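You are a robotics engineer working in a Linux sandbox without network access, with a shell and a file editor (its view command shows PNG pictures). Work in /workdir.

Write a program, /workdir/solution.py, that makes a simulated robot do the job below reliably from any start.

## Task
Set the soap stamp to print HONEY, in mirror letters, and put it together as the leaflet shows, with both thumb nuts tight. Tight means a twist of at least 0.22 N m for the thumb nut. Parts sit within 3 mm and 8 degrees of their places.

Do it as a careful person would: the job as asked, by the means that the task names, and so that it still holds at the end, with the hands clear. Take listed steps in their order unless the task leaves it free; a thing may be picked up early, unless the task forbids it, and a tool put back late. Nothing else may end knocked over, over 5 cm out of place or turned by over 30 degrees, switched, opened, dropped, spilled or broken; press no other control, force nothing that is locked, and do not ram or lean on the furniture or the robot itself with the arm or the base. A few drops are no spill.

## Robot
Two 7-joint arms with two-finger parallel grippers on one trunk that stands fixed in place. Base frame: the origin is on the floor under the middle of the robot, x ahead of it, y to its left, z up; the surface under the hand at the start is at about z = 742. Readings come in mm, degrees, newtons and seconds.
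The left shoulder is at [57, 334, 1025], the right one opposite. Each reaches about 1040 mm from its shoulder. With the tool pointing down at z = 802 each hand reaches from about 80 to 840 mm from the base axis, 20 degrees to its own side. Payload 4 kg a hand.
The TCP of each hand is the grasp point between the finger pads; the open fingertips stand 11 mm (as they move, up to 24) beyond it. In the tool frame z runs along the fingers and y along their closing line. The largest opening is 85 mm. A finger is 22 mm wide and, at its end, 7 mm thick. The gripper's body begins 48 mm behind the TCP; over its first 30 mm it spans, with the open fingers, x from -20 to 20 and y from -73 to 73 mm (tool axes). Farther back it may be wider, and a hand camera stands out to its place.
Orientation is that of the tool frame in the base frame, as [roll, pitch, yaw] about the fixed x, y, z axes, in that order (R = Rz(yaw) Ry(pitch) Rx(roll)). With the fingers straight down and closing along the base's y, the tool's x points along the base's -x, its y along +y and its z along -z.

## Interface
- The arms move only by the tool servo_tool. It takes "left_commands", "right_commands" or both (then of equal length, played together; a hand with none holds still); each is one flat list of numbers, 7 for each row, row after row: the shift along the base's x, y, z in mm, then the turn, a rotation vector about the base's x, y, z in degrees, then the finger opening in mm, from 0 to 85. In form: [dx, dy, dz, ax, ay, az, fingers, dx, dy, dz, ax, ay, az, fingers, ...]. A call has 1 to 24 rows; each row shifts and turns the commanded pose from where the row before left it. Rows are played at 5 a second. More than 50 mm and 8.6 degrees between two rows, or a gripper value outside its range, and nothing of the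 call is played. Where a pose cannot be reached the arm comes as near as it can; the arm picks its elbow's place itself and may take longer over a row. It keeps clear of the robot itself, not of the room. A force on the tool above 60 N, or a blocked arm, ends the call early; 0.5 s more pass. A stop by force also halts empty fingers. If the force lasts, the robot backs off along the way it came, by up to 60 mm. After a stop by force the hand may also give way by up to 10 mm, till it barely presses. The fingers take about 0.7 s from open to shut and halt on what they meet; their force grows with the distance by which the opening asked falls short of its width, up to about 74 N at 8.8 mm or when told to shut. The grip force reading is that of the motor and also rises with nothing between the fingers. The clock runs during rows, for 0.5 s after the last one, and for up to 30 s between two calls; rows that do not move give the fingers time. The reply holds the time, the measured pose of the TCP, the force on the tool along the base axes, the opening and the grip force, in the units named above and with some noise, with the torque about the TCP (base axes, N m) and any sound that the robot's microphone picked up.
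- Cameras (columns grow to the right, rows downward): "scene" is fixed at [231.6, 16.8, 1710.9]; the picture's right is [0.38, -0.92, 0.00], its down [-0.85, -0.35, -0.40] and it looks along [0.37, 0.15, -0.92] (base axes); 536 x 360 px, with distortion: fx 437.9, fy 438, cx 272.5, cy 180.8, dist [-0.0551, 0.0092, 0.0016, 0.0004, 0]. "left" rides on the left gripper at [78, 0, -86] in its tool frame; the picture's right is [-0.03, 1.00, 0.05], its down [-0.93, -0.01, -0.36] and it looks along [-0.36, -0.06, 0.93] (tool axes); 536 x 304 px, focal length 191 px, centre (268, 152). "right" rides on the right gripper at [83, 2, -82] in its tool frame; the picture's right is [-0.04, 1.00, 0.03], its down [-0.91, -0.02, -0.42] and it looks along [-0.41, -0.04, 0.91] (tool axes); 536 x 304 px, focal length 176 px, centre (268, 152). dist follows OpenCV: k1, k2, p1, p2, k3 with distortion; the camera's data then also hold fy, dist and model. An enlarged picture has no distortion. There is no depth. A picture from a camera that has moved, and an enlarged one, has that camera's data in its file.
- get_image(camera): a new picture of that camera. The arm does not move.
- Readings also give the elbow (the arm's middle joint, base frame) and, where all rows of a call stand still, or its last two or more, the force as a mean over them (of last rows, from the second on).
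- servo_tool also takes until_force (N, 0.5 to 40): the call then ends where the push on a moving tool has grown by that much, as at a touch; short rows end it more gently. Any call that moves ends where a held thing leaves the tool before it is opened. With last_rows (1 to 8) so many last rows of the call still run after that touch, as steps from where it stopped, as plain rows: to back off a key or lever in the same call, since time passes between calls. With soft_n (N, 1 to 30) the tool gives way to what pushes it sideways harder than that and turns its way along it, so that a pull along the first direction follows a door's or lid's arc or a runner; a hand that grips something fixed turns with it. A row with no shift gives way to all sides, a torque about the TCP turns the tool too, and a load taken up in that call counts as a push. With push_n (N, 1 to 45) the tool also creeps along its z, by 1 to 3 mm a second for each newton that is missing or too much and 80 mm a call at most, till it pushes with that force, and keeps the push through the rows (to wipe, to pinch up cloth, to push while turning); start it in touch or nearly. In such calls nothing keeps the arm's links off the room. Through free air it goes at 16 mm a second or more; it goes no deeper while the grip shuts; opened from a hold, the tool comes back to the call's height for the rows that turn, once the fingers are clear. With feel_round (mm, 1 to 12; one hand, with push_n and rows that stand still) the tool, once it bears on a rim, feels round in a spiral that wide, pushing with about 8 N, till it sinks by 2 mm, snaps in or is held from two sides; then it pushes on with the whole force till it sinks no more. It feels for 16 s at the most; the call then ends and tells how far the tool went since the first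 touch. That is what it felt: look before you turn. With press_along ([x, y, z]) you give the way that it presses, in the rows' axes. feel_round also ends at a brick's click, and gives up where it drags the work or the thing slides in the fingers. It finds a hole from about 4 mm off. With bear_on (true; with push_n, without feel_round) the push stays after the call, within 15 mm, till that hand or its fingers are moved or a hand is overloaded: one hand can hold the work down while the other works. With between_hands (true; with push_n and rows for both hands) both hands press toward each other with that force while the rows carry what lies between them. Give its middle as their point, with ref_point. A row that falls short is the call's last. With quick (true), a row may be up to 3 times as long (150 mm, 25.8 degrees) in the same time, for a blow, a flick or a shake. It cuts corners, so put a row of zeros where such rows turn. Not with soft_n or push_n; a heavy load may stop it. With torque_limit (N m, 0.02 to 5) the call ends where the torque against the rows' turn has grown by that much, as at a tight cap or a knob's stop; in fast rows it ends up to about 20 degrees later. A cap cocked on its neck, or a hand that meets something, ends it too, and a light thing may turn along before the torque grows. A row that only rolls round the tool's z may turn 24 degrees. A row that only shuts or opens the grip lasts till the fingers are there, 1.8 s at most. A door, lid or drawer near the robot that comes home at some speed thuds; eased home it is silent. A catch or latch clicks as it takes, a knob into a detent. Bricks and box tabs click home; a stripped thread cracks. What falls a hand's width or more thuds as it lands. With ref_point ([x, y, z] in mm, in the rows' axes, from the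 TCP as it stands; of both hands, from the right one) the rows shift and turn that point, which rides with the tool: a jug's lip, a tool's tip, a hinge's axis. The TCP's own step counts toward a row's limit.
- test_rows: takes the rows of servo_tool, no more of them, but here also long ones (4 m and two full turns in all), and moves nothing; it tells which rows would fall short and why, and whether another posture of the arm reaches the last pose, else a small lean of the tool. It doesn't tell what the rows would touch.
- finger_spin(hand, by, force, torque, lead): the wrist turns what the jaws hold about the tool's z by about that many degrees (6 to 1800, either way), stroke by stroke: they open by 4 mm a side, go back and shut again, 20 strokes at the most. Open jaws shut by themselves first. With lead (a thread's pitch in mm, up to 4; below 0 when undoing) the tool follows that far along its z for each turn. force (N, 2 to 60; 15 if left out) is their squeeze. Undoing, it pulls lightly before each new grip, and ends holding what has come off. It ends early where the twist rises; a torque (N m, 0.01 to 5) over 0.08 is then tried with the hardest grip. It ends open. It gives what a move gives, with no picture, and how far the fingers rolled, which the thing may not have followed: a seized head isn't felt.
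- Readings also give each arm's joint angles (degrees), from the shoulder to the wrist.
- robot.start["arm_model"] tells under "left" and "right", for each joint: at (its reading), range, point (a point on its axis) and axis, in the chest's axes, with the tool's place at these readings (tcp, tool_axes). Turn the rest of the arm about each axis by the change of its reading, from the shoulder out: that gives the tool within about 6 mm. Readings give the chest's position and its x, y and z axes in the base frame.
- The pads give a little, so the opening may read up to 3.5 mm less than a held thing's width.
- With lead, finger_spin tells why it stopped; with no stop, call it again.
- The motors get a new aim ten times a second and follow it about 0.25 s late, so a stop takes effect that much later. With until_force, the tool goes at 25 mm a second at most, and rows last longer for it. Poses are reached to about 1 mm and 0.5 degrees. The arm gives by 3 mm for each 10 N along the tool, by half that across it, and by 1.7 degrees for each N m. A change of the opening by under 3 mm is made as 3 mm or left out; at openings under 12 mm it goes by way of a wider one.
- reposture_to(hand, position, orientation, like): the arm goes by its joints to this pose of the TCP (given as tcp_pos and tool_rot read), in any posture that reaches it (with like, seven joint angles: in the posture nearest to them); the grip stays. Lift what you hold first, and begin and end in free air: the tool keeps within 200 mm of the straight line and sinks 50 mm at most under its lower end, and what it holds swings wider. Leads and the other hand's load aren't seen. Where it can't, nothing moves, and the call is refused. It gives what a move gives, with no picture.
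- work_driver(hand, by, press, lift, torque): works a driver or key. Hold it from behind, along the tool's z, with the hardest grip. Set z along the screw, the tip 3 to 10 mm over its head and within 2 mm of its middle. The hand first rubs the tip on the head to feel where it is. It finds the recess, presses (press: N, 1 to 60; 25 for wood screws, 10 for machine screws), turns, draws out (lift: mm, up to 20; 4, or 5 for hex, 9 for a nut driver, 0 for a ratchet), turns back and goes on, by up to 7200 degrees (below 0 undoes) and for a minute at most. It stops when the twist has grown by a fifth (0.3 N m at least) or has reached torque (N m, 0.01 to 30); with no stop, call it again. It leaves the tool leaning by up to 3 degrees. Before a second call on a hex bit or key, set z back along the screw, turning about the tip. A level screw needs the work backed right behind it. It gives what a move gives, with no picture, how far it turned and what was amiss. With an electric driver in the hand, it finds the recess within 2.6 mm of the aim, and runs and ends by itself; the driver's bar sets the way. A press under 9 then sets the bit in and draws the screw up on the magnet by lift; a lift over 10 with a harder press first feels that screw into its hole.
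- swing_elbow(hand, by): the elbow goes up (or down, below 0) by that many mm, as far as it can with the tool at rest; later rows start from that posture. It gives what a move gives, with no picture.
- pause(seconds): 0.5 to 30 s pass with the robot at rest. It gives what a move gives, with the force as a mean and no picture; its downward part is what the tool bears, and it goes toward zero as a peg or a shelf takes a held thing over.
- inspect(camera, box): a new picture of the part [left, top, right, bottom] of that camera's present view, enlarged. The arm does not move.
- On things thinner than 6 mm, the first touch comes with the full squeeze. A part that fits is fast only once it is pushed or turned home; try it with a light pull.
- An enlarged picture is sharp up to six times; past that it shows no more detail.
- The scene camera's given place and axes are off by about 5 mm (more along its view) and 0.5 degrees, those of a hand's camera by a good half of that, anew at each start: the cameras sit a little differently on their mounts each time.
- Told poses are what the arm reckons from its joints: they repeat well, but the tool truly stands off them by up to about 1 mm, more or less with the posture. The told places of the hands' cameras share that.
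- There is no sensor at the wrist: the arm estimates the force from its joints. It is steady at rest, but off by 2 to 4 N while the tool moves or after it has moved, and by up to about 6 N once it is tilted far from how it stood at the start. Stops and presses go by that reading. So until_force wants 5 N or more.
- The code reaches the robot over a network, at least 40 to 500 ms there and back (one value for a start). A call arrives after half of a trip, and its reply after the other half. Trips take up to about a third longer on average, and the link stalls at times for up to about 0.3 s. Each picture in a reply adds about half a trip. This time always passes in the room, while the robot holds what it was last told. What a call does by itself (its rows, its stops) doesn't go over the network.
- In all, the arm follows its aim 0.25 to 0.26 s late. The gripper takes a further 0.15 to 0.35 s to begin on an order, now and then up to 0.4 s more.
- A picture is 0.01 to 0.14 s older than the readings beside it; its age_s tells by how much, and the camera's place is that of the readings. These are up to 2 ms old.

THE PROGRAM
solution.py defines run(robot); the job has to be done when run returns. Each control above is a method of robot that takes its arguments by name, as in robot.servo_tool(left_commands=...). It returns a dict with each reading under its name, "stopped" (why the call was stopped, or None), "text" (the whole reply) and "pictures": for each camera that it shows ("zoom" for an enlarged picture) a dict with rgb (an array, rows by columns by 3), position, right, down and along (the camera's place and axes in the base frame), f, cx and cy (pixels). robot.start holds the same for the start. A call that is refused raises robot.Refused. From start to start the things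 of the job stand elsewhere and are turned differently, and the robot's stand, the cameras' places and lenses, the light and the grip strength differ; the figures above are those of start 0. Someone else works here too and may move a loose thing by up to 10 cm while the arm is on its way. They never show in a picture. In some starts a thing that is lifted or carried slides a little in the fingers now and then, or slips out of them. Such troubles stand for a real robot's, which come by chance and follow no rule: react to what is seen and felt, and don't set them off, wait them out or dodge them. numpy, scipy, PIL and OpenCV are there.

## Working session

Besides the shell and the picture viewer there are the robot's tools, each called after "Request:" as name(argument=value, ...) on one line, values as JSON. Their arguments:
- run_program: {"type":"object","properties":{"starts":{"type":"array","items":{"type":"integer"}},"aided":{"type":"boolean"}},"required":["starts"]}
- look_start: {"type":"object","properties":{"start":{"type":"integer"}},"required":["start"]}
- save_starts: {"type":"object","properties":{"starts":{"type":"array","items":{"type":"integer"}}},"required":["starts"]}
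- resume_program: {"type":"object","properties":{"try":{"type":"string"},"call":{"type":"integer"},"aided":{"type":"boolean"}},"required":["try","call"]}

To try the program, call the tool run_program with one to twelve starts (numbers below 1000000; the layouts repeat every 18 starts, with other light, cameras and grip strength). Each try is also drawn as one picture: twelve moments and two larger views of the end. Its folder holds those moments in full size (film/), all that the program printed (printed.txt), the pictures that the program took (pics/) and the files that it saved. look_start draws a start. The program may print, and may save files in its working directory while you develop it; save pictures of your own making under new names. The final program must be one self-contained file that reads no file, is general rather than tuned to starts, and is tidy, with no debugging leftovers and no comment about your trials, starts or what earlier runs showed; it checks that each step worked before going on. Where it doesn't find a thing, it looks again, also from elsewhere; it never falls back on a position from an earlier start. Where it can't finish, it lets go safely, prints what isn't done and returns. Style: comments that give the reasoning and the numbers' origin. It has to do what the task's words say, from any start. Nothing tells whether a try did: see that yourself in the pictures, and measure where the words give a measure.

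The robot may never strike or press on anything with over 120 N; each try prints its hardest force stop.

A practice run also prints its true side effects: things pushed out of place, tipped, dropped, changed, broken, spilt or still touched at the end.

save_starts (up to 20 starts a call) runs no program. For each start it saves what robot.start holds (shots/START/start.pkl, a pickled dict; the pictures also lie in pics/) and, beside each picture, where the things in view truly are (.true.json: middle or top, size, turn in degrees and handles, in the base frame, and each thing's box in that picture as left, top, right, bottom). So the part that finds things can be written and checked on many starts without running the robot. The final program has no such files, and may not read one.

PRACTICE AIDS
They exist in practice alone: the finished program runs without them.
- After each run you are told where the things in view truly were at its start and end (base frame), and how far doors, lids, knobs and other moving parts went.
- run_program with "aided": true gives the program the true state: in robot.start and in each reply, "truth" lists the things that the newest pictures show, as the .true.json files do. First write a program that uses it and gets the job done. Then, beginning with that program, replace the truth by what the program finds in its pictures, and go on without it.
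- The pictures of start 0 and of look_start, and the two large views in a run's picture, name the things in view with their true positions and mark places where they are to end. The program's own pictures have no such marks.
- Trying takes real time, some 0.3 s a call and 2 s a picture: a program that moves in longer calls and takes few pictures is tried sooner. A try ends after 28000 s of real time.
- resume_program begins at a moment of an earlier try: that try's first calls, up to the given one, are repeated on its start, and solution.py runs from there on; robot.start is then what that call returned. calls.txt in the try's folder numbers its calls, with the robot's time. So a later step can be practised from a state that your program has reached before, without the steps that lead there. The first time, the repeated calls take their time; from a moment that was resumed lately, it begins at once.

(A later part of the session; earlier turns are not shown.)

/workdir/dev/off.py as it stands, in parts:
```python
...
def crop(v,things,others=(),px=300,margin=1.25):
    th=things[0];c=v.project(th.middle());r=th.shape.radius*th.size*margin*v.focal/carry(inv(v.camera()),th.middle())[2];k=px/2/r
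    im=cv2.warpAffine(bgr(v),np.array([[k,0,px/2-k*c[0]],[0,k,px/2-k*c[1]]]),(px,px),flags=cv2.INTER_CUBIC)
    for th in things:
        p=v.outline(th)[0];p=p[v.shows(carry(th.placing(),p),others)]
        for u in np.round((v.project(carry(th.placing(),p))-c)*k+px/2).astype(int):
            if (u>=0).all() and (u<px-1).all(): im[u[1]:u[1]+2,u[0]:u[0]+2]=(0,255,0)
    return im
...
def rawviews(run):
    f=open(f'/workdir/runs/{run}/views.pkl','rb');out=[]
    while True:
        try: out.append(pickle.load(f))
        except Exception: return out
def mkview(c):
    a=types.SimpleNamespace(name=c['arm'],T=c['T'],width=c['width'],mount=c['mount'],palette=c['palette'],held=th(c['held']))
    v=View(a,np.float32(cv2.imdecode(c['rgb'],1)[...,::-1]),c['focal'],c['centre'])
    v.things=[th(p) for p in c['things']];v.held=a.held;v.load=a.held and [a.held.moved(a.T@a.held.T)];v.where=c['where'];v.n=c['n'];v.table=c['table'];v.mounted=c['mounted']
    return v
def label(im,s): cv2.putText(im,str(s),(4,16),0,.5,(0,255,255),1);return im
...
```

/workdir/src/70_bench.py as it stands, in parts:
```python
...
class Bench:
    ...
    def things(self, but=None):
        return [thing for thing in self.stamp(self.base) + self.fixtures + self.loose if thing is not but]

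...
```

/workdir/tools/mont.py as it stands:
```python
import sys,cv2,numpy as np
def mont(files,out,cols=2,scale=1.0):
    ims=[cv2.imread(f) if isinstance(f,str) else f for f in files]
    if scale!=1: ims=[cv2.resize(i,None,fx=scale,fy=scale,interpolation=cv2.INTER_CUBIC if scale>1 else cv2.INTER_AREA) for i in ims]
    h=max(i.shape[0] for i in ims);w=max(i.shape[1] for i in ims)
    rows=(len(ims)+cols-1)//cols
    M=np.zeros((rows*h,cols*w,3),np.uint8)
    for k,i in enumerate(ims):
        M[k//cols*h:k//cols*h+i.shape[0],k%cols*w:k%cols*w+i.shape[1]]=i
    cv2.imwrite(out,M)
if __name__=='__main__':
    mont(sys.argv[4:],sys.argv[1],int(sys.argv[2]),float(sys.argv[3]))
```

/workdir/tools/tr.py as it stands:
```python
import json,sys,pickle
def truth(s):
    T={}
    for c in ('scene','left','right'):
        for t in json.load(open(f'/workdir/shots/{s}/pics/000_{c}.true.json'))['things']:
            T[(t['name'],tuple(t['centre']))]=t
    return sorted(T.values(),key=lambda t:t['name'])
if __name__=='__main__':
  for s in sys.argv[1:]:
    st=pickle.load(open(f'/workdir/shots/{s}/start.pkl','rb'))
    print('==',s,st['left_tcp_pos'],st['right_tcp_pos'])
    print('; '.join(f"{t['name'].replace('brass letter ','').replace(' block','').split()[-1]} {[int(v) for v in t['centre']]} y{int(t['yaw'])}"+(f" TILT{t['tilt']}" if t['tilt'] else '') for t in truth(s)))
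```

```bash
cd /workdir && cat src/50_arm.py src/60_planning.py
```

```text
# ---------------------------------------------------------------------------
# One arm, with its gripper and camera
# ---------------------------------------------------------------------------

PICTURE = np.array([536, 304])


class Setback(Exception):
    """Something is not as expected; the table has to be looked over again."""


class Refusal(Setback):
    """The robot has turned a move down, and nothing has moved."""


class Arm:
    LIMITS = np.array([165, 120, 165, 140, 165, 113, 163])  # the joints' ranges, less some room for corrections
    SWIVELS = (15, -10, 40)  # how far the elbow may lean outward, best first

    def __init__(self, robot, name):
        self.robot, self.name = robot, name
        self.side = 1 if name == "left" else -1
        model = robot.start["arm_model"][name]
        joint = np.array(model["point"])
        self.shoulder = np.r_[joint[0, :2], joint[1, 2]] + robot.start["chest position"]
        self.links = norm(np.diff([*joint[1::2], model["tcp"]], axis=0), axis=1)
        self.note(robot.start)
        picture = robot.start["pictures"][name]
        self.focal = picture["f"]
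        self.mount = inv(self.T) @ frame(picture["position"], picture["right"], picture["along"])
        self.palette = (0.3, 0.1, -0.4)  # light wood and blue, until they are measured
        self.wall = 560 if name == "left" else np.inf  # the table's left end is against a wall; measured later
        self.opening = 85
        self.held = None  # the part in the fingers, posed in the tool's frame
        self.as_taken = None  # that part before it was lifted, and a view of it then

    def note(self, reply):
        self.T = pose(reply[self.name + "_tcp_pos"])
        self.T[:3, :3] = Rotation.from_euler("xyz", reply[self.name + "_tool_rot"], degrees=True).as_matrix()
        self.width = reply[self.name + "_gripper_width"]
        self.joints = np.array(reply[self.name + "_joint angles"])
        self.squeeze, self.twist = reply[self.name + "_grasp_force"], reply[self.name + "_torque"][2]
        return reply

    def call(self, control, **arguments):
        try:
            reply = self.note(getattr(self.robot, control)(**arguments))
        except self.robot.Refused as refusal:
            raise Refusal(f"the {self.name} arm refuses a move ({refusal})") from refusal
        if self.held and self.width < self.opening + 2:
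            lost, self.held = self.held, None
            raise Setback(f"the {named(lost)} has slipped out of the fingers")
        return reply

    def forward(self, joints):
        """The tool's pose for these joint angles. The right arm is the left one's mirror image."""
        T = mirror = np.diag([1, self.side, 1, 1])
        for axis, turn, link in zip((-Z, Y, Z, Y, Z, Y, Z), joints, (0, 0, *self.links[:2], 0, 0, self.links[2])):
            T = T @ turned(axis * turn) @ pose(Z * link)
        return pose(self.shoulder) @ T @ turned(Z * 180) @ mirror

    def solve(self, poses, swivel):
        """Joint angles for an array of tool poses, and how many degrees they keep from the nearest limit."""
        def axes(z):
            return np.stack([np.cross(hinge, unit(z)), hinge, unit(z)], -1)

        def euler(R):
            return [np.arctan2(R[..., 1, 2], R[..., 0, 2]), np.arccos(np.clip(R[..., 2, 2], -1, 1)),
                    np.arctan2(R[..., 2, 1], -R[..., 2, 0])]

        upper, fore, hand = self.links
        mirror = np.diag([1, self.side, 1])
        tool = mirror @ poses[..., :3, :3] @ mirror * [-1, -1, 1]
        wrist = (poses[..., :3, 3] - self.shoulder) @ mirror - hand * tool[..., 2]
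        span = norm(wrist, axis=-1, keepdims=True)
        along = (span ** 2 + upper ** 2 - fore ** 2) / (2 * span)
        outward = unit(np.cross(Z, wrist))
        lean = np.cross(unit(wrist), outward) * np.cos(np.radians(swivel)) + outward * np.sin(np.radians(swivel))
        elbow = unit(wrist) * along + lean * np.sqrt(np.maximum(upper ** 2 - along ** 2, 1))
        hinge = unit(np.cross(elbow, wrist))
        bend = np.arccos((unit(elbow) * unit(wrist - elbow)).sum(-1))
        angles = [*euler(axes(elbow)), bend, *euler(axes(wrist - elbow).swapaxes(-1, -2) @ tool)]
        joints = np.degrees(np.stack(angles, -1)) * [-1, 1, 1, 1, 1, 1, 1]
        # The elbow is to stay a little bent, and the wrist clear of the trunk, the shoulder's axis and the wall.
        outermost = np.maximum(np.maximum(elbow, wrist)[..., 1] + self.shoulder[1] + 60, poses[..., 1, 3] + 105)
        spare = [(self.LIMITS - abs(joints)).min(-1), joints[..., 3] - 14, (wrist[..., 0] - 240) / 3,
                 (norm(wrist[..., :2], axis=-1) - 360) / 3, (self.wall - outermost) / 3]
        return joints, np.min(spare, axis=0)

    def posture(self, poses, onward):
        """The best joint angles for poses from which the tool is to go straight onward, and their room to spare."""
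        options = [(*self.solve(poses, swivel), self.solve(onward, swivel)[1]) for swivel in self.SWIVELS]
        joints = np.array([option[0] for option in options])
        spare = np.array([np.minimum(np.minimum(*option[1:]), 15) for option in options])
        return np.choose(spare.argmax(0)[..., None], joints), spare.max(0)

    def line_to(self, T):
        """Points from the shoulder to the wrist, as seen from above, with the tool at T."""
        return dotted(self.shoulder, carry(T, -self.links[2] * Z), 20)[:, :2]

    def expect(self, T):
        if norm(step_between(self.T, T)) > 8:
            raise Setback(f"the {self.name} hand did not get to where it was sent")

    def swing(self, T, joints):
        turn = Rotation.from_matrix(T[:3, :3]).as_euler("xyz", degrees=True)
        self.call("reposture_to", hand=self.name, position=T[:3, 3].tolist(), orientation=turn.tolist(),
                  like=joints.tolist())
        self.expect(T)

    def play(self, steps, **options):
        rows = [float(value) for step in steps for value in (*step, self.opening)]
        return self.call("servo_tool", **{self.name + "_commands": rows}, **options)

    def steps_to(self, T, pace):
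        step = step_between(self.T, T)
        count = int(np.clip(np.ceil(max(norm(step[:3]) / pace, norm(step[3:]) / 5)), 1, 24))
        return [step / count] * count

    def move(self, T, pace=12):
        """Goes straight to T, by up to pace mm a row. After a push the first move falls short by what the arm gave."""
        for tolerance in (2, 5):
            if norm(step_between(self.T, T)) > tolerance and self.play(self.steps_to(T, pace))["stopped"]:
                break
        self.expect(T)

    def settle(self, T):
        """Goes to T as exactly as can be. Very short moves come out twice as long as asked."""
        self.move(T, 6)
        for _ in range(4):
            if norm(step_between(self.T, T)[:2]) > 0.35:
                self.play([step_between(self.T, T) / 2])

    def lower(self, T, force):
        """Goes down to T in stages that set the course right, and stops at a touch. Returns how far it fell short."""
        for height, pace in ((20, 3), (6, 2.5), (0, 1.5)):
            if self.T[2, 3] > T[2, 3] + 1.3 * height:
                if self.play(self.steps_to(raised(T, height), pace), until_force=force)["stopped"]:
                    break
        return self.T[2, 3] - T[2, 3]

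    def grip(self, opening):
        self.opening = float(np.clip(opening, 0, 85))
        self.play([np.zeros(6)] * 2)

    def clasp(self, name, width, squeeze=85):
        """Shuts the fingers on something of that width, aiming so many mm under it."""
        self.grip(width - squeeze)
        if abs(self.width - width) > 2:
            raise Setback(f"the fingers did not close squarely on the {name}")

    def hold(self, part, grasp, others):
        """Notes how the part sits between the shut fingers: these have squared it, and a picture tells the rest."""
        held = part.moved(pose(carry(inv(self.T), (part.T @ grasp.T)[:3, 3]) * (1 - Y)) @ inv(grasp.T))
        view = self.look(part.corners(), 5)
        x = adjust(lambda x: [(view, view.camera(), part.moved(view.tool @ nudged(held, x).T))],
                   np.array([1, 0.2, 0, 0, 1, 0, 0]), (1, 0.7, 0.5, 0.4), others)
        self.held = nudged(held, x)
        self.as_taken = self.held, view

    def load(self):
        return self.held.moved(self.T @ self.held.T)

    def look_past_load(self, points):
        """A view of the points that also shows whether the load has slid."""
        view = self.look(np.r_[self.load().corners(), points], 5)
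        self.held = follow_slide(*self.as_taken, view)
        view.hand.append(self.load())
        return view

    def rest(self):
        self.call("pause", seconds=0.5)

    def picture(self, corner, columns, rows):
        """A view pieced together from tiles that are enlarged four times."""
        tile = PICTURE // 4
        tiles = [[self.robot.inspect(camera=self.name, box=(corner + tile * [[i, j], [i + 1, j + 1]]).ravel().tolist())
                  ["pictures"]["zoom"] for i in range(columns)] for j in range(rows)]
        first, rgb = tiles[0][0], join_tiles([[t["rgb"] for t in row] for row in tiles])
        return View(self, rgb, first["f"], (first["cx"], first["cy"]))

    def look(self, points, margin=0):
        """A view that takes in the points and so many mm round them."""
        self.rest()
        rays = carry(inv(self.T @ self.mount), points)
        scale = self.focal / np.maximum(rays[:, 2:], 10)
        low = np.clip(((rays[:, :2] - margin) * scale).min(0) + PICTURE / 2, 0, PICTURE)
        high = np.clip(((rays[:, :2] + margin) * scale).max(0) + PICTURE / 2, 0, PICTURE)
        count = np.maximum(1, np.ceil((high - low) / (PICTURE // 4))).astype(int)
        size = count * PICTURE // 4
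        return self.picture(np.clip((low + high - size) / 2, 0, PICTURE - size).astype(int), *count)

    def find_own_camera(self):
        """Corrects the camera's told place, which is some mm off, by the finger pads; returns the views taken."""
        views = []
        for opening in (85, 50, 20):
            self.grip(opening)
            views.append(self.look(np.vstack([pad.corners() for pad in fingers(PAD, self.T, opening)])))
            views[-1].hand = []
        self.grip(85)
        shifts = grid(around(8, 0.4), around(8, 0.5), around(14, 1))  # this near, an edge is only 0.6 mm wide
        edges = sum(view.evidence(pad, [], shifts @ camera[:3, :3].T, 0.7)[0, 0]
                    for view, camera, pad in pad_sights(views, np.zeros(6)))
        self.mount = self.mount @ pose(-shifts[edges.argmax()])
        x = adjust(lambda x: pad_sights(views, x), np.array([1, 1, 2, 0.3, 0.3, 0.3]), (1, 0.7, 0.5, 0.3))
        self.mount = self.mount @ pose(x[:3], x[3:])
        return views


def pad_sights(views, x):
    return [(v, v.camera() @ pose(x[:3], x[3:]), pad) for v in views for pad in fingers(PAD, v.tool, v.opening)]


# ---------------------------------------------------------------------------
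# Choosing the hand and the grip, and any stops on the table that are needed
# to stand a part up, to take it another way or to pass it to the other hand
# ---------------------------------------------------------------------------

PLAY = 8  # the fingers open this much wider than a part, to take it and to let it go
CARRY = 95  # a part is carried this high over the table, which clears the studs by 30 mm

# across: the closing line; spot: what the fingers aim at; depths: how far their tips go past it, best first;
# tilts: about the closing line; offsets: of the fingers along their width; cost: how poor a hold it is.
Hold = collections.namedtuple("Hold", "across width spot depths tilts offsets cost")
ANY_TILT, SLIGHT_TILT = range(-180, 180, 15), (0, -7, 7, -15, 15, -30, 30)
HOLDS = {
    # A finger is wider than a block: set 4.7 mm aside, it stays 2 mm clear of the next block in the row.
    BLOCK: [Hold(Y, 16, (0, 0, 27), (4.8, 3, 1), SLIGHT_TILT, (0, -4.7, 4.7), 0),
            Hold(Y, 22, (0, 0, 16), (3, -1, -3), ANY_TILT, (0,), 0),
            Hold(X, 14, (0, 0, 16), (3, -1), ANY_TILT, (0,), 0.3),
            Hold(Z, 35, (0, 0, 17.5), (3, -1), range(-180, 180, 30), (0,), 2)],
    SPACER: [Hold(Y, 20, (0, 0, 6.5), (3.5, 1, -2.5), ANY_TILT, (0, -5, 5), 0),
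             Hold(Z, 13, (0, 0, 6.5), (4, 0), range(-180, 180, 30), (0, -5, 5), 1)],
    CLAMP: [Hold(Y, 50, (x, 0, 3), (6, 1.5, -0.7, -3), SLIGHT_TILT, (0,), abs(x) / 30) for x in around(60, 15)],
    GUIDE: [Hold(Y, 36, (-13, 0, 6), (3, 0, -1.5), ANY_TILT, (0,), 0),
            Hold(X, 48, (-12, 0, 6), (3, -1), ANY_TILT, (0,), 1),
            Hold(Z, 11, (-12, 0, 5.5), (3,), ANY_TILT, (0,), 1)],
    NUT: [Hold(Y - 0.268 * X, NUT_WIDTH, (0, 0, 10.5), (2.5, 0, -2.5), ANY_TILT, (0,), 0),
          Hold(Z, 16, (0, 0, 8), (6,), range(-180, 180, 30), (0,), 1)],
}
Grasp = collections.namedtuple("Grasp", "T width cost")  # T: the tool's pose in the part's frame
Transfer = collections.namedtuple("Transfer", "arm part grasp target final")


@functools.cache
def hand_points(opening):
    """Points on the hand, in the tool's frame, and the room that each is to keep."""
    parts = [(part, room) for shape, room in ((PAD, 0.4), (KNUCKLE, 1.5)) for part in fingers(shape, pose(), opening)]
    clouds = [(carry(part.T, np.r_[part.shape.skin[:, 0], part.shape.edges[::2, 0]]), room)
              for part, room in parts + [(Thing(PALM, pose()), 4)]]
    return np.vstack([points for points, _ in clouds]), np.concatenate([np.full(len(p), room) for p, room in clouds])


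def clearance(T, openings, things, table=-np.inf):
    """The room (up to 10 mm) that the hand at T has to spare from the things and the table."""
    least = 10
    for opening in openings:
        points, room = hand_points(round(opening, 1))
        points = carry(T, points)
        least = min(least, (points[:, 2] - room).min() - table - 0.8)
        for thing in things:
            corners = thing.corners()
            near = ((points > corners.min(0) - 14) & (points < corners.max(0) + 14)).all(1)
            if near.any():
                least = min(least, (thing.gap(points[near]) - room[near]).min())
    return least


@functools.cache
def grasps_of(shape, size):
    """The grasps at which the open fingers clear the part, and the pads overlap it by 2.4 mm or more."""
    grasps, part = [], Thing(shape, pose(), size)
    for hold in HOLDS[shape]:
        down = -X if hold.across @ Z else -Z
        straight = frame(np.multiply(hold.spot, size), np.cross(hold.across, down), down)
        width = hold.width * size
        for tilt, flip, offset, depth in itertools.product(hold.tilts, (0, 180), hold.offsets, hold.depths):
            T = straight @ turned(Y * tilt) @ turned(Z * flip) @ pose([offset, 0, depth * size - fingertip(width)])
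            if clearance(T, [width + 2], [part]) > 0.3 and clearance(T @ pose(5 * Y), [width], [part]) < -2.8:
                cost = hold.cost + 0.2 * (hold.depths[0] - depth) + 0.03 * abs(offset)
                grasps.append(Grasp(T, width, cost))
    return grasps


def alike(thing):
    """The thing at all poses in which it is the same."""
    period = 360 if thing.letter in tuple("EYKL") else KINDS[thing.shape].period
    ends = [thing.T] + [thing.at(pose(2 * SPACER.middle, X * 180))] * (thing.shape is SPACER)
    return [thing.moved(T @ turned(Z * turn)) for T in ends for turn in range(0, 360, period)]


def set_aside(part, spot, ups):
    """The part in all ways that it could be put down at the spot."""
    return [part.moved(resting(part.shape, part.size, up, yaw, spot).T) for up in ups for yaw in range(0, 360, 30)]


def plan_transfer(arms, part, goals, obstacles, spot, tried):
    """The first of the cheapest series of transfers that brings the part to one of the goals, if there is any.

    spot is free table for stops on the way; tried lists the tool poses that have not done the job so far.
    """
    grasps = grasps_of(part.shape, part.size)
    starts = alike(part)
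    ups = {BLOCK: [Z, X, -X, Y, -Y], SPACER: [Z], CLAMP: [Z], GUIDE: [Z, Y, -Y, X], NUT: [Z, X + 0.268 * Y]}[part.shape]
    places = starts + goals + set_aside(part, spot, ups)
    ends = len(starts) + len(goals)
    tools = np.array([place.T for place in places])[:, None] @ np.array([grasp.T for grasp in grasps])
    aloft = raised(tools, np.array([[spot[2] + CARRY - place.bottom()] for place in places]))
    tilt = np.degrees(np.arccos(np.clip(-tools[..., 2, 2], -1, 1)))
    allowed = (tilt < 62) & (abs(tools[..., 2, 1]) < 0.55)
    if part.shape is NUT:  # its thread starts best from an upright hand
        allowed[len(starts):ends] &= tilt[len(starts):ends] < 2

    # cost[place, arm, grasp]. Obstacles take long to check, so that is done only for what is about to be chosen.
    cost = np.full((len(places), len(arms), len(grasps)), np.inf)
    for a, arm in enumerate(arms):
        joints, spare = arm.posture(aloft[allowed], tools[allowed])
        far = norm(tools[allowed][:, :2, 3] - arm.shoulder[:2], axis=1)
        effort = (15 - spare) / 10 + ramp(far, 550, 800) + tilt[allowed] / 40 + abs(joints[:, 6]) / 400
        cost[:, a][allowed] = np.where(spare > 0, effort, np.inf)
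    repeats = sum((norm((tools - T) * [60, 60, 60, 1], axis=(2, 3)) < 8 for T in tried), 0 * tilt)  # 5 degrees, 8 mm
    cost += 0.3 * repeats[:, None] ** 2 + [grasp.cost for grasp in grasps]
    checked = set()
    while True:
        still_to_go = np.full(len(places), np.inf)
        still_to_go[len(starts):ends] = 0
        for _ in range(4):
            onward = (cost + still_to_go[:, None, None])[len(starts):]
            totals = cost + onward.min(0) + 6  # a transfer more weighs as much as several awkward grips
            still_to_go = np.minimum(still_to_go, totals.min((1, 2)))
        here, series = still_to_go[:len(starts)].argmin(), []
        if still_to_go[here] == np.inf:
            return None
        while still_to_go[here] > 0:
            a, g = np.unravel_index(totals[here].argmin(), cost.shape[1:])
            there = len(starts) + onward[:, a, g].argmin()
            series.append((here, there, a, g))
            here = there
        unchecked = {(place, g) for *pair, _, g in series for place in pair} - checked
        if not unchecked:
            here, there, a, g = series[0]
            return Transfer(arms[a], places[here], grasps[g], places[there], there < ends)
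        for place, g in unchecked:
            room = clearance(tools[place, g], [grasps[g].width - 2, grasps[g].width + PLAY], obstacles, spot[2])
            cost[place, :, g] += ramp(room, 3, 0) if room > 0 else np.inf
        checked |= unchecked
```

```bash
cd /workdir && grep -h -B8 -A6 -E "LOWER 12 short (2.7|6.5|2.1) " runs/038*/log.txt | cut -c1-200; grep -h -B1 -A3 -E "LOWER 12 short 3[0-9]\." runs/038*/log.txt | grep -E "LOWER|SEEN" | cut -c1-160
```

```text
[998 1127 v136]   SEEN nut [450.5  -0.9 748.8] y-88.6 t0.0 s0.78 d [ 0.4 -0.8  1.2]
[998 1127 v136] PLAN left nut [450.5  -0.9 748.8] y-58.6 t0.0 s0.78 -> nut [677.5 207.7 810.4] y-36.4 t0.0 s0.00 w30.3 tilt 0/0 tip [0.  0.  8.4] final
[1006 1143 v138]   SEEN nut [449.   -0.5 748.8] y-58.9 t0.0 s0.74 d [-1.4  0.5 -0.3]
[1013 1154 v139]   HOLD w30.4/30.3 off [ 1.1  0.  -0.4] r0.7
[1023 1161 v140]   SLIDE [-0. -0.] r0.0
[1023 1161 v140]   SEEK d [-1.   0.6 -0.1] 4.01 max 1.4
[1029 1166 v141]   SLIDE [-0. -0.] r0.0
[1029 1166 v141]   BASE d [-1.   0.6 -0.2]
[1036 1175 v141]   LOWER 12 short 2.1 [ 0.6 -0.1] F [-2.4, 2.2, 10.0]
[1045 1185 v143]   SEEN nut [676.  208.5 810.4] y-36.6 t0.0 s0.76 d [-1.3  0.4 -0. ]
[1045 1185 v143]   SITS True [-0.7  0.2  0. ]
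[1045 1185 v143]   SITS True [-0.7  0.2  0. ]
[1051 1255 v143]   reply finger_spin {'hand': 'left', 'by': 720, 'force': 20, 'torque': 0.08, 'lead': 1}  | fingers rolled: 720.0 | strokes: 6
[1057 1323 v143]   reply finger_spin {'hand': 'left', 'by': 720, 'force': 20, 'torque': 0.08, 'lead': 1}  | fingers rolled: 720.0 | strokes: 6
[1059 1387 v143]   reply finger_spin {'hand': 'left', 'by': 720, 'force': 20, 'torque': 0.08, 'lead': 1}  | fingers rolled: 720.0 | strokes: 6
--
[251 192 v28] PLAN left E [709.5 336.7 763.3] y-159.0 t0.0 s0.73 -> E [587.7  94.2 775.4] y-7.7 t0.0 s0.00 w15.7 tilt 0/0 tip [ 4.7  0.  21.8] final
[258 206 v30]   SEEN E [710.  336.7 763.3] y-158.8 t0.0 s0.60 d [ 0.5 -0.   0.3]
[265 217 v31]   HOLD w15.5/15.7 off [-0.3  0.  -0.8] r-1.4
[272 230 v32]   SLIDE [-0. -0.] r-0.3
[272 230 v32]   SEEK d [ 0.2  0.1 -0. ] 1.42 max 0.3
[277 234 v33]   SLIDE [ 0.  -0.2] r-0.6
[277 234 v33]   BASE d [ 0.3  0.  -0. ]
[282 241 v33]   reply servo_tool {'until_force': 12} stopped in row 7 (left hand): force | 
[282 241 v33]   LOWER 12 short 6.5 [-0.1 -0.1] F [-0.7, -0.2, -1.1]
[284 243 v33]   LOWER 12 short 1.4 [-0.2 -0.2] F [-3.0, 0.5, 8.9]
[293 253 v35]   SEEN E [587.6  93.9 775.4] y-7.9 t0.0 s0.61 d [-0.2 -0.1 -0.2]
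[293 253 v35]   SITS True [-0.4 -0.4  0. ]
[293 253 v35]   SITS True [-0.4 -0.4  0. ]
[293 253 v35] PLAN left N [547.  242.2 771.2] y-100.0 t0.0 s0.54 -> N [602.6  92.3 775.4] y-7.8 t0.0 s0.00 w15.7 tilt 0/0 tip [ 4.7  0.  21.8] final
[300 262 v37]   SEEN N [546.7 241.5 771.2] y-98.7 t0.0 s0.57 d [-0.3 -0.6  1.2]
--
[782 974 v103]   LOWER 6 short 4.1 [ 0.1 -0.5] F [0.2, 1.2, 2.1]
[790 983 v105]   SEEN nut [446.    1.9 751.3] y-90.9 t0.0 s0.72 d [-0.1  0.3 -1. ]
[790 983 v105] PLAN left nut [446.    1.9 751.3] y-60.9 t0.0 s0.72 -> nut [575.4  61.  811.1] y-60.5 t0.0 s0.00 w29.4 tilt 0/0 tip [0.  0.  8.1] final
[797 991 v107]   SEEN nut [445.9   2.8 751.3] y-61.7 t0.0 s0.70 d [-0.1  0.9 -0.8]
[804 1001 v108]   HOLD w29.2/29.4 off [-0.4  0.   0.9] r0.5
[814 1007 v109]   SEEK d [-0.7 -1.1  0.2] 1.90 max 1.6
[820 1012 v110]   BASE d [-0.2 -0.9 -0.1]
[823 1016 v110]   reply servo_tool {'until_force': 12} stopped in row 2 (left hand): force | 
[823 1016 v110]   LOWER 12 short 2.7 [ 0.5 -0.3] F [0.7, 0.2, -0.1]
[831 1024 v112]   SEEN nut [575.4  60.1 811.1] y-61.2 t0.0 s0.77 d [-0.2  0.4 -0.6]
[831 1024 v112]   SITS True [0.3 0.  0. ]
[831 1024 v112]   SITS True [0.3 0.  0. ]
[840 1094 v112]   reply finger_spin {'hand': 'left', 'by': 720, 'force': 20, 'torque': 0.08, 'lead': 1}  | fingers rolled: 720.0 | strokes: 6
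[842 1155 v112]   reply finger_spin {'hand': 'left', 'by': 720, 'force': 20, 'torque': 0.08, 'lead': 1}  | fingers rolled: 720.0 | strokes: 6
[846 1218 v112]   reply finger_spin {'hand': 'left', 'by': 720, 'force': 20, 'torque': 0.08, 'lead': 1}  | fingers rolled: 720.0 | strokes: 6
[451 514 v61]   LOWER 12 short 35.4 [-0.5  0.5] F [-0.3, 2.7, 2.6]
[452 515 v61]   LOWER 12 short 35.9 [-0.3 -0. ] F [0.0, 2.3, 1.8]
[462 524 v62]   LOWER 12 short 35.8 [-0.3 -0. ] F [0.2, 0.0, 2.4]
[463 526 v62]   LOWER 12 short 35.8 [-0.3 -0. ] F [-0.1, 0.1, 3.7]
[474 536 v63]   LOWER 12 short 37.1 [ 0.2 -0.4] F [1.3, 2.4, 1.7]
[475 537 v63]   LOWER 12 short 37.1 [ 0.4 -0.5] F [1.9, 2.7, 1.4]
[488 551 v64]   LOWER 12 short -0.3 [-0.  -0.3] F [-2.3, 2.8, 7.8]
[532 604 v71]   LOWER 12 short 34.1 [-0.1 -0.6] F [0.1, -1.2, -0.7]
[535 610 v71]   LOWER 12 short -0.1 [-0.   0.1] F [-3.6, -6.7, 9.6]
[544 620 v73]   SEEN spacer [520.3  31.4 767.3] y53.0 t0.0 s0.71 d [-0.1  0.1 -0. ]
[490 462 v68]   LOWER 12 short 37.6 [-0.3 -0.1] F [-1.9, -1.7, -2.3]
[493 467 v68]   LOWER 12 short 0.2 [-0.2 -0.4] F [-7.0, -4.5, 9.1]
[502 477 v70]   SEEN spacer [575.2  60.2 770. ] y-134.3 t180.0 s0.72 d [0.5 0.5 1.3]
```

```bash
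cd /workdir && cat dev/off.py | head -60; python - <<'E'
exec(open('/workdir/dev/off.py').read())
ims=[]
for r in ['038_start72','038_start71','038_start66','038_start68']:
    R=rawviews(r); v=mkview(R[-1])
    ims.append(label(crop(v,[v.things[0]],px=640,margin=1.3),r))
cv2.imwrite('/tmp/a.png',np.vstack([np.hstack(ims[i:i+2]) for i in range(0,len(ims),2)]))
E
```

```text
import sys,glob,pickle,time,types
sys.path.insert(0,'/workdir/tools')
from mont import mont
from tr import truth
for f in sorted(glob.glob('/workdir/src/*.py')): exec(compile(open(f).read(),f,'exec'))
np.set_printoptions(precision=2,suppress=True,linewidth=170)
def load(d):
    s=int(d.split('start')[1]);st=pickle.load(open(f'/workdir/shots/{s}/start.pkl','rb'));A={};V=[]
    for h in ('left','right'):
        p=st['pictures'][h];T=pose(st[h+'_tcp_pos']);T[:3,:3]=Rotation.from_euler('xyz',st[h+'_tool_rot'],degrees=True).as_matrix()
        A[h]=types.SimpleNamespace(name=h,mount=inv(T)@frame(p['position'],p['right'],p['along']))
    for c in pickle.load(open(d+'/log.pkl','rb')):
        a=A[c['hand']];a.T=pose(c['p']);a.T[:3,:3]=c['R'];a.width=c['w']
        rgb=cv2.imdecode(c['rgb'],1)[...,::-1]
        tiles=[np.hsplit(r,rgb.shape[1]//536) for r in np.vsplit(rgb,rgb.shape[0]//304)]
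        v=View(a,join_tiles(tiles),c['f'],(c['cx'],c['cy']));v.tag=c['tag'];V.append(v)
    return s,A,V
SH={'block':BLOCK,'spacer':SPACER,'guide':GUIDE,'nut':NUT,'clamp':CLAMP,'base':BASE}
def true_things(tr):
    out=[];s=[t for t in tr if 'base' in t['name']][0]['size'][0]/200
    for t in tr:
        k=t['name'].split()[-1];sh=SH.get(k) or (TYPE_BOARD if 'type' in t['name'] else FITTINGS_BOARD)
        th=Thing(sh,pose(t['centre'],Z*t['yaw'])@pose(-sh.middle*s),s);th.name=t['name'];th.tilt=t['tilt']
        if k=='block': th.letter=t['name'].split()[2].upper()
        out.append(th)
    return out
def bgr(v): return np.clip(np.exp(v.image/GRADES)-20,0,255).astype(np.uint8)[...,::-1].copy()
def crop(v,things,others=(),px=300,margin=1.25):
    th=things[0];c=v.project(th.middle());r=th.shape.radius*th.size*margin*v.focal/carry(inv(v.camera()),th.middle())[2];k=px/2/r
    im=cv2.warpAffine(bgr(v),np.array([[k,0,px/2-k*c[0]],[0,k,px/2-k*c[1]]]),(px,px),flags=cv2.INTER_CUBIC)
    for th in things:
        p=v.outline(th)[0];p=p[v.shows(carry(th.placing(),p),others)]
        for u in np.round((v.project(carry(th.placing(),p))-c)*k+px/2).astype(int):
            if (u>=0).all() and (u<px-1).all(): im[u[1]:u[1]+2,u[0]:u[0]+2]=(0,255,0)
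    return im
RUNS=sorted(glob.glob('/workdir/runs/00[78]_*'),key=lambda d:int(d.split('start')[1]))
def loadgt(d):
    s,A,V=load(d);M,R=pickle.load(open('/workdir/dev/gt.pkl','rb'))[s];TT=[]
    for h in A: A[h].mount=M[h]
    for n,T,sz in R:
        k=n.split()[-1];t=Thing(SH.get(k) or (TYPE_BOARD if 'type' in n else FITTINGS_BOARD),T,sz);t.name=n;TT.append(t)
        if k=='block': t.letter=n.split()[2].upper()
    return s,A,V,TT

def th(p):
    if not p: return None
    t=Thing(globals()[p[0]],p[1],p[2]);t.letter,t.score=p[3:];return t
def rawviews(run):
    f=open(f'/workdir/runs/{run}/views.pkl','rb');out=[]
    while True:
        try: out.append(pickle.load(f))
        except Exception: return out
def mkview(c):
    a=types.SimpleNamespace(name=c['arm'],T=c['T'],width=c['width'],mount=c['mount'],palette=c['palette'],held=th(c['held']))
    v=View(a,np.float32(cv2.imdecode(c['rgb'],1)[...,::-1]),c['focal'],c['centre'])
    v.things=[th(p) for p in c['things']];v.held=a.held;v.load=a.held and [a.held.moved(a.T@a.held.T)];v.where=c['where'];v.n=c['n'];v.table=c['table'];v.mounted=c['mounted']
    return v
def label(im,s): cv2.putText(im,str(s),(4,16),0,.5,(0,255,255),1);return im
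SN={v:k for k,v in list(globals().items()) if isinstance(v,Shape)}
def ds(t): return '%s %s y%.1f t%.1f s%.2f'%(t.letter or SN[t.shape].lower(),t.middle().round(1),heading(t.T[:,0]),angle(t.T[:3,2],Z),t.score)
```

View /tmp/a.png

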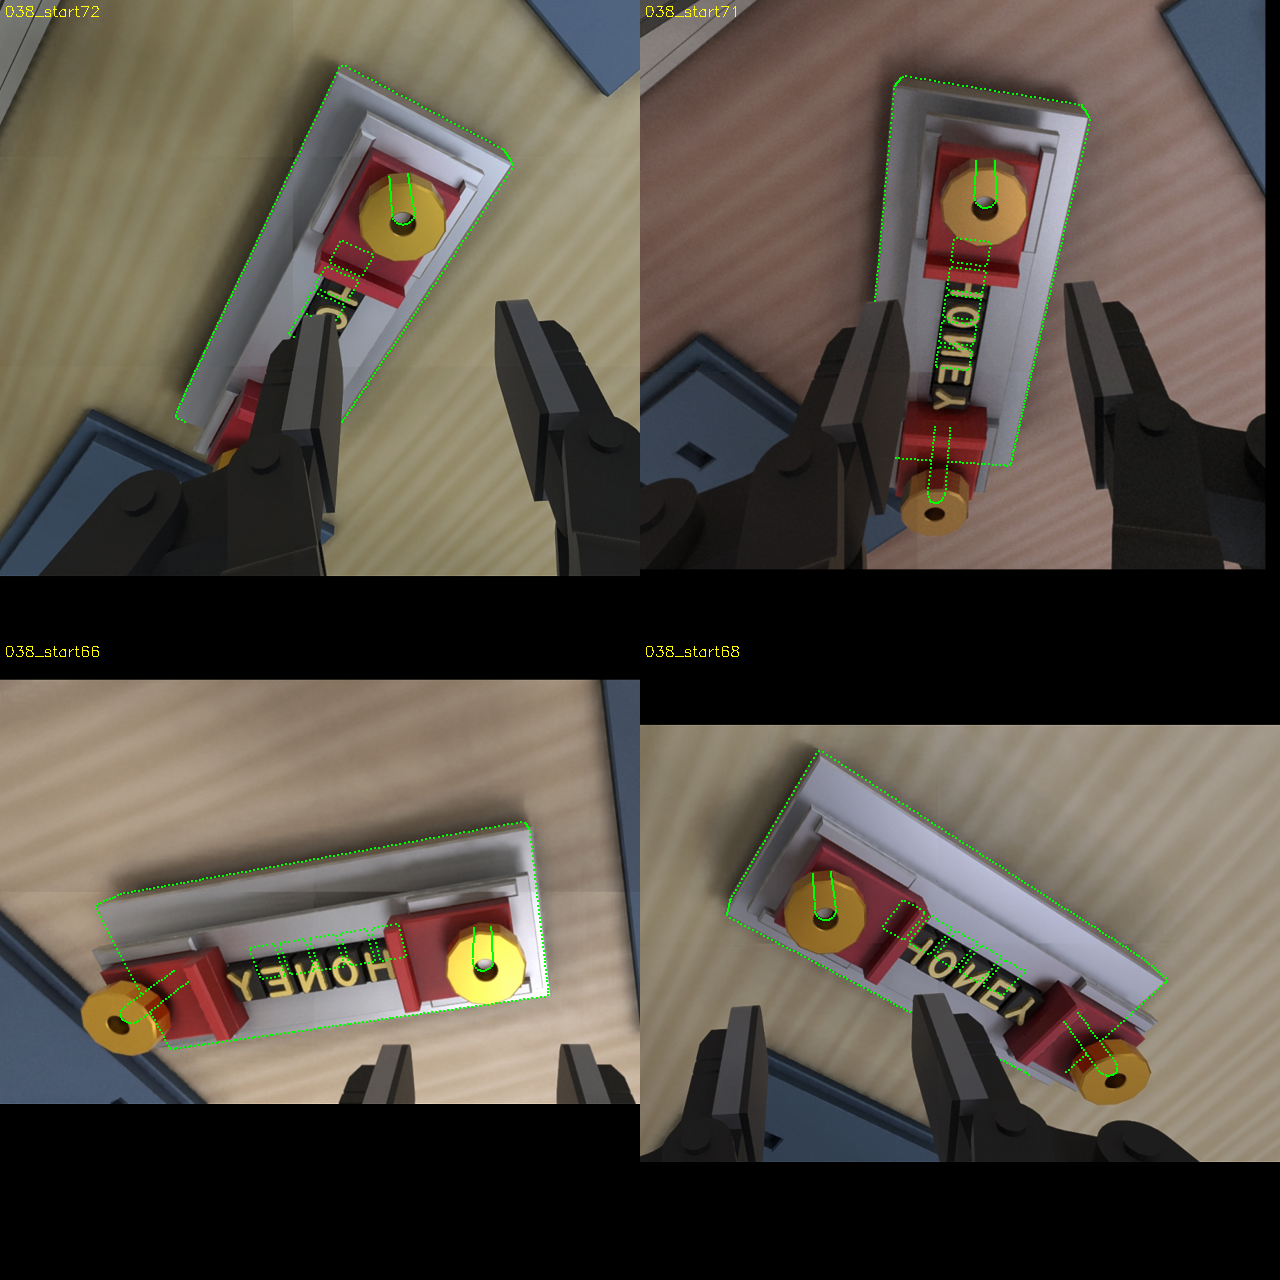

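```bash
cd /workdir && grep -l "short 35.4" runs/038*/log.txt; grep -h -B14 -A24 -E "LOWER 12 short 35.4 " runs/038*/log.txt | cut -c1-200
```

```text
runs/038_start70/log.txt
[402 449 v54]   BASE d [ 0.3 -0.   0. ]
[408 457 v54]   LOWER 12 short 0.6 [ 0.2 -0.2] F [-1.7, 5.9, 8.8]
[417 468 v56]   SEEN H [560.   47.2 770.5] y-157.3 t0.0 s0.62 d [-0.1  0.  -0.1]
[417 468 v56]   SITS True [ 0.3 -0.1  0. ]
[417 468 v56]   SITS True [ 0.3 -0.1  0. ]
[417 468 v56] PLAN left spacer [ 564.2 -120.2  756.3] y-44.7 t180.0 s0.69 -> spacer [650.9  85.6 767.3] y-37.2 t180.0 s0.00 w19.0 tilt 0/0 tip [0.  0.  9.5] final
[424 483 v58]   SEEN spacer [ 564.5 -120.5  756.3] y-43.9 t180.0 s0.57 d [ 0.3 -0.3  0.9]
[428 491 v58]   LOWER 8 short 1.1 [ 0.9 -0.6] F [3.0, 1.7, 1.4]
[431 494 v59]   HOLD w18.7/19.0 off [-0.9 -0.1 -0. ] r0.2
[439 501 v60]   SLIDE [-0.9  0.9] r-0.9
[439 501 v60]   SEEK d [-0.5  0.2  0.1] 2.99 max 0.7
[445 506 v61]   SLIDE [-0.9  0.9] r-0.9
[445 506 v61]   BASE d [-0.3  0.2 -0. ]
[451 514 v61]   reply servo_tool {'until_force': 12} stopped in row 6 (left hand): force | 
[451 514 v61]   LOWER 12 short 35.4 [-0.5  0.5] F [-0.3, 2.7, 2.6]
[452 515 v61]   reply servo_tool {'until_force': 12} stopped in row 5 (left hand): force | 
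[452 515 v61]   LOWER 12 short 35.9 [-0.3 -0. ] F [0.0, 2.3, 1.8]
[458 518 v62]   SLIDE [-0.9  0.9] r-0.9
[458 518 v62]   BASE d [0. 0. 0.]
[462 524 v62]   reply servo_tool {'until_force': 12} stopped in row 6 (left hand): force | 
[462 524 v62]   LOWER 12 short 35.8 [-0.3 -0. ] F [0.2, 0.0, 2.4]
[463 526 v62]   reply servo_tool {'until_force': 12} stopped in row 4 (left hand): force | 
[463 526 v62]   LOWER 12 short 35.8 [-0.3 -0. ] F [-0.1, 0.1, 3.7]
[469 528 v63]   SLIDE [-0.9  0.9] r-1.3
[469 528 v63]   BASE d [ 0.  -0.2  0. ]
[474 536 v63]   reply servo_tool {'until_force': 12} stopped in row 6 (left hand): force | 
[474 536 v63]   LOWER 12 short 37.1 [ 0.2 -0.4] F [1.3, 2.4, 1.7]
[475 537 v63]   reply servo_tool {'until_force': 12} stopped in row 5 (left hand): force | 
[475 537 v63]   LOWER 12 short 37.1 [ 0.4 -0.5] F [1.9, 2.7, 1.4]
[481 540 v64]   SLIDE [-0.9  0.9] r-1.6
[481 540 v64]   BASE d [ 0.   0.1 -0.1]
[488 551 v64]   LOWER 12 short -0.3 [-0.  -0.3] F [-2.3, 2.8, 7.8]
[497 561 v66]   SEEN spacer [651.1  86.4 767.3] y-35.3 t180.0 s0.71 d [ 0.9 -0.3  2. ]
[497 561 v66]   SITS True [ 0.3  0.7 -0. ]
[497 561 v66]   SITS True [ 0.3  0.7 -0. ]
[497 561 v66] PLAN right spacer [ 536.7 -180.4  756.3] y28.1 t0.0 s0.65 -> spacer [520.9  31.4 767.3] y52.7 t0.0 s0.00 w19.0 tilt 0/0 tip [0.  0.  2.9] final
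[505 576 v68]   SEEN spacer [ 536.5 -181.2  756.3] y28.6 t0.0 s0.80 d [-0.2 -0.8  0.5]
[512 587 v69]   HOLD w18.7/19.0 off [ 0.1  0.1 -0. ] r-0.1
[522 594 v70]   SLIDE [-0.7  0.7] r-0.9
```

```bash
cd /workdir && cat src/*.py > keep/solution_038.py; nproc; free -g | head -2
```

```text
2
               total        used        free      shared  buff/cache   available
Mem:               3           0           3           0           0           3
```

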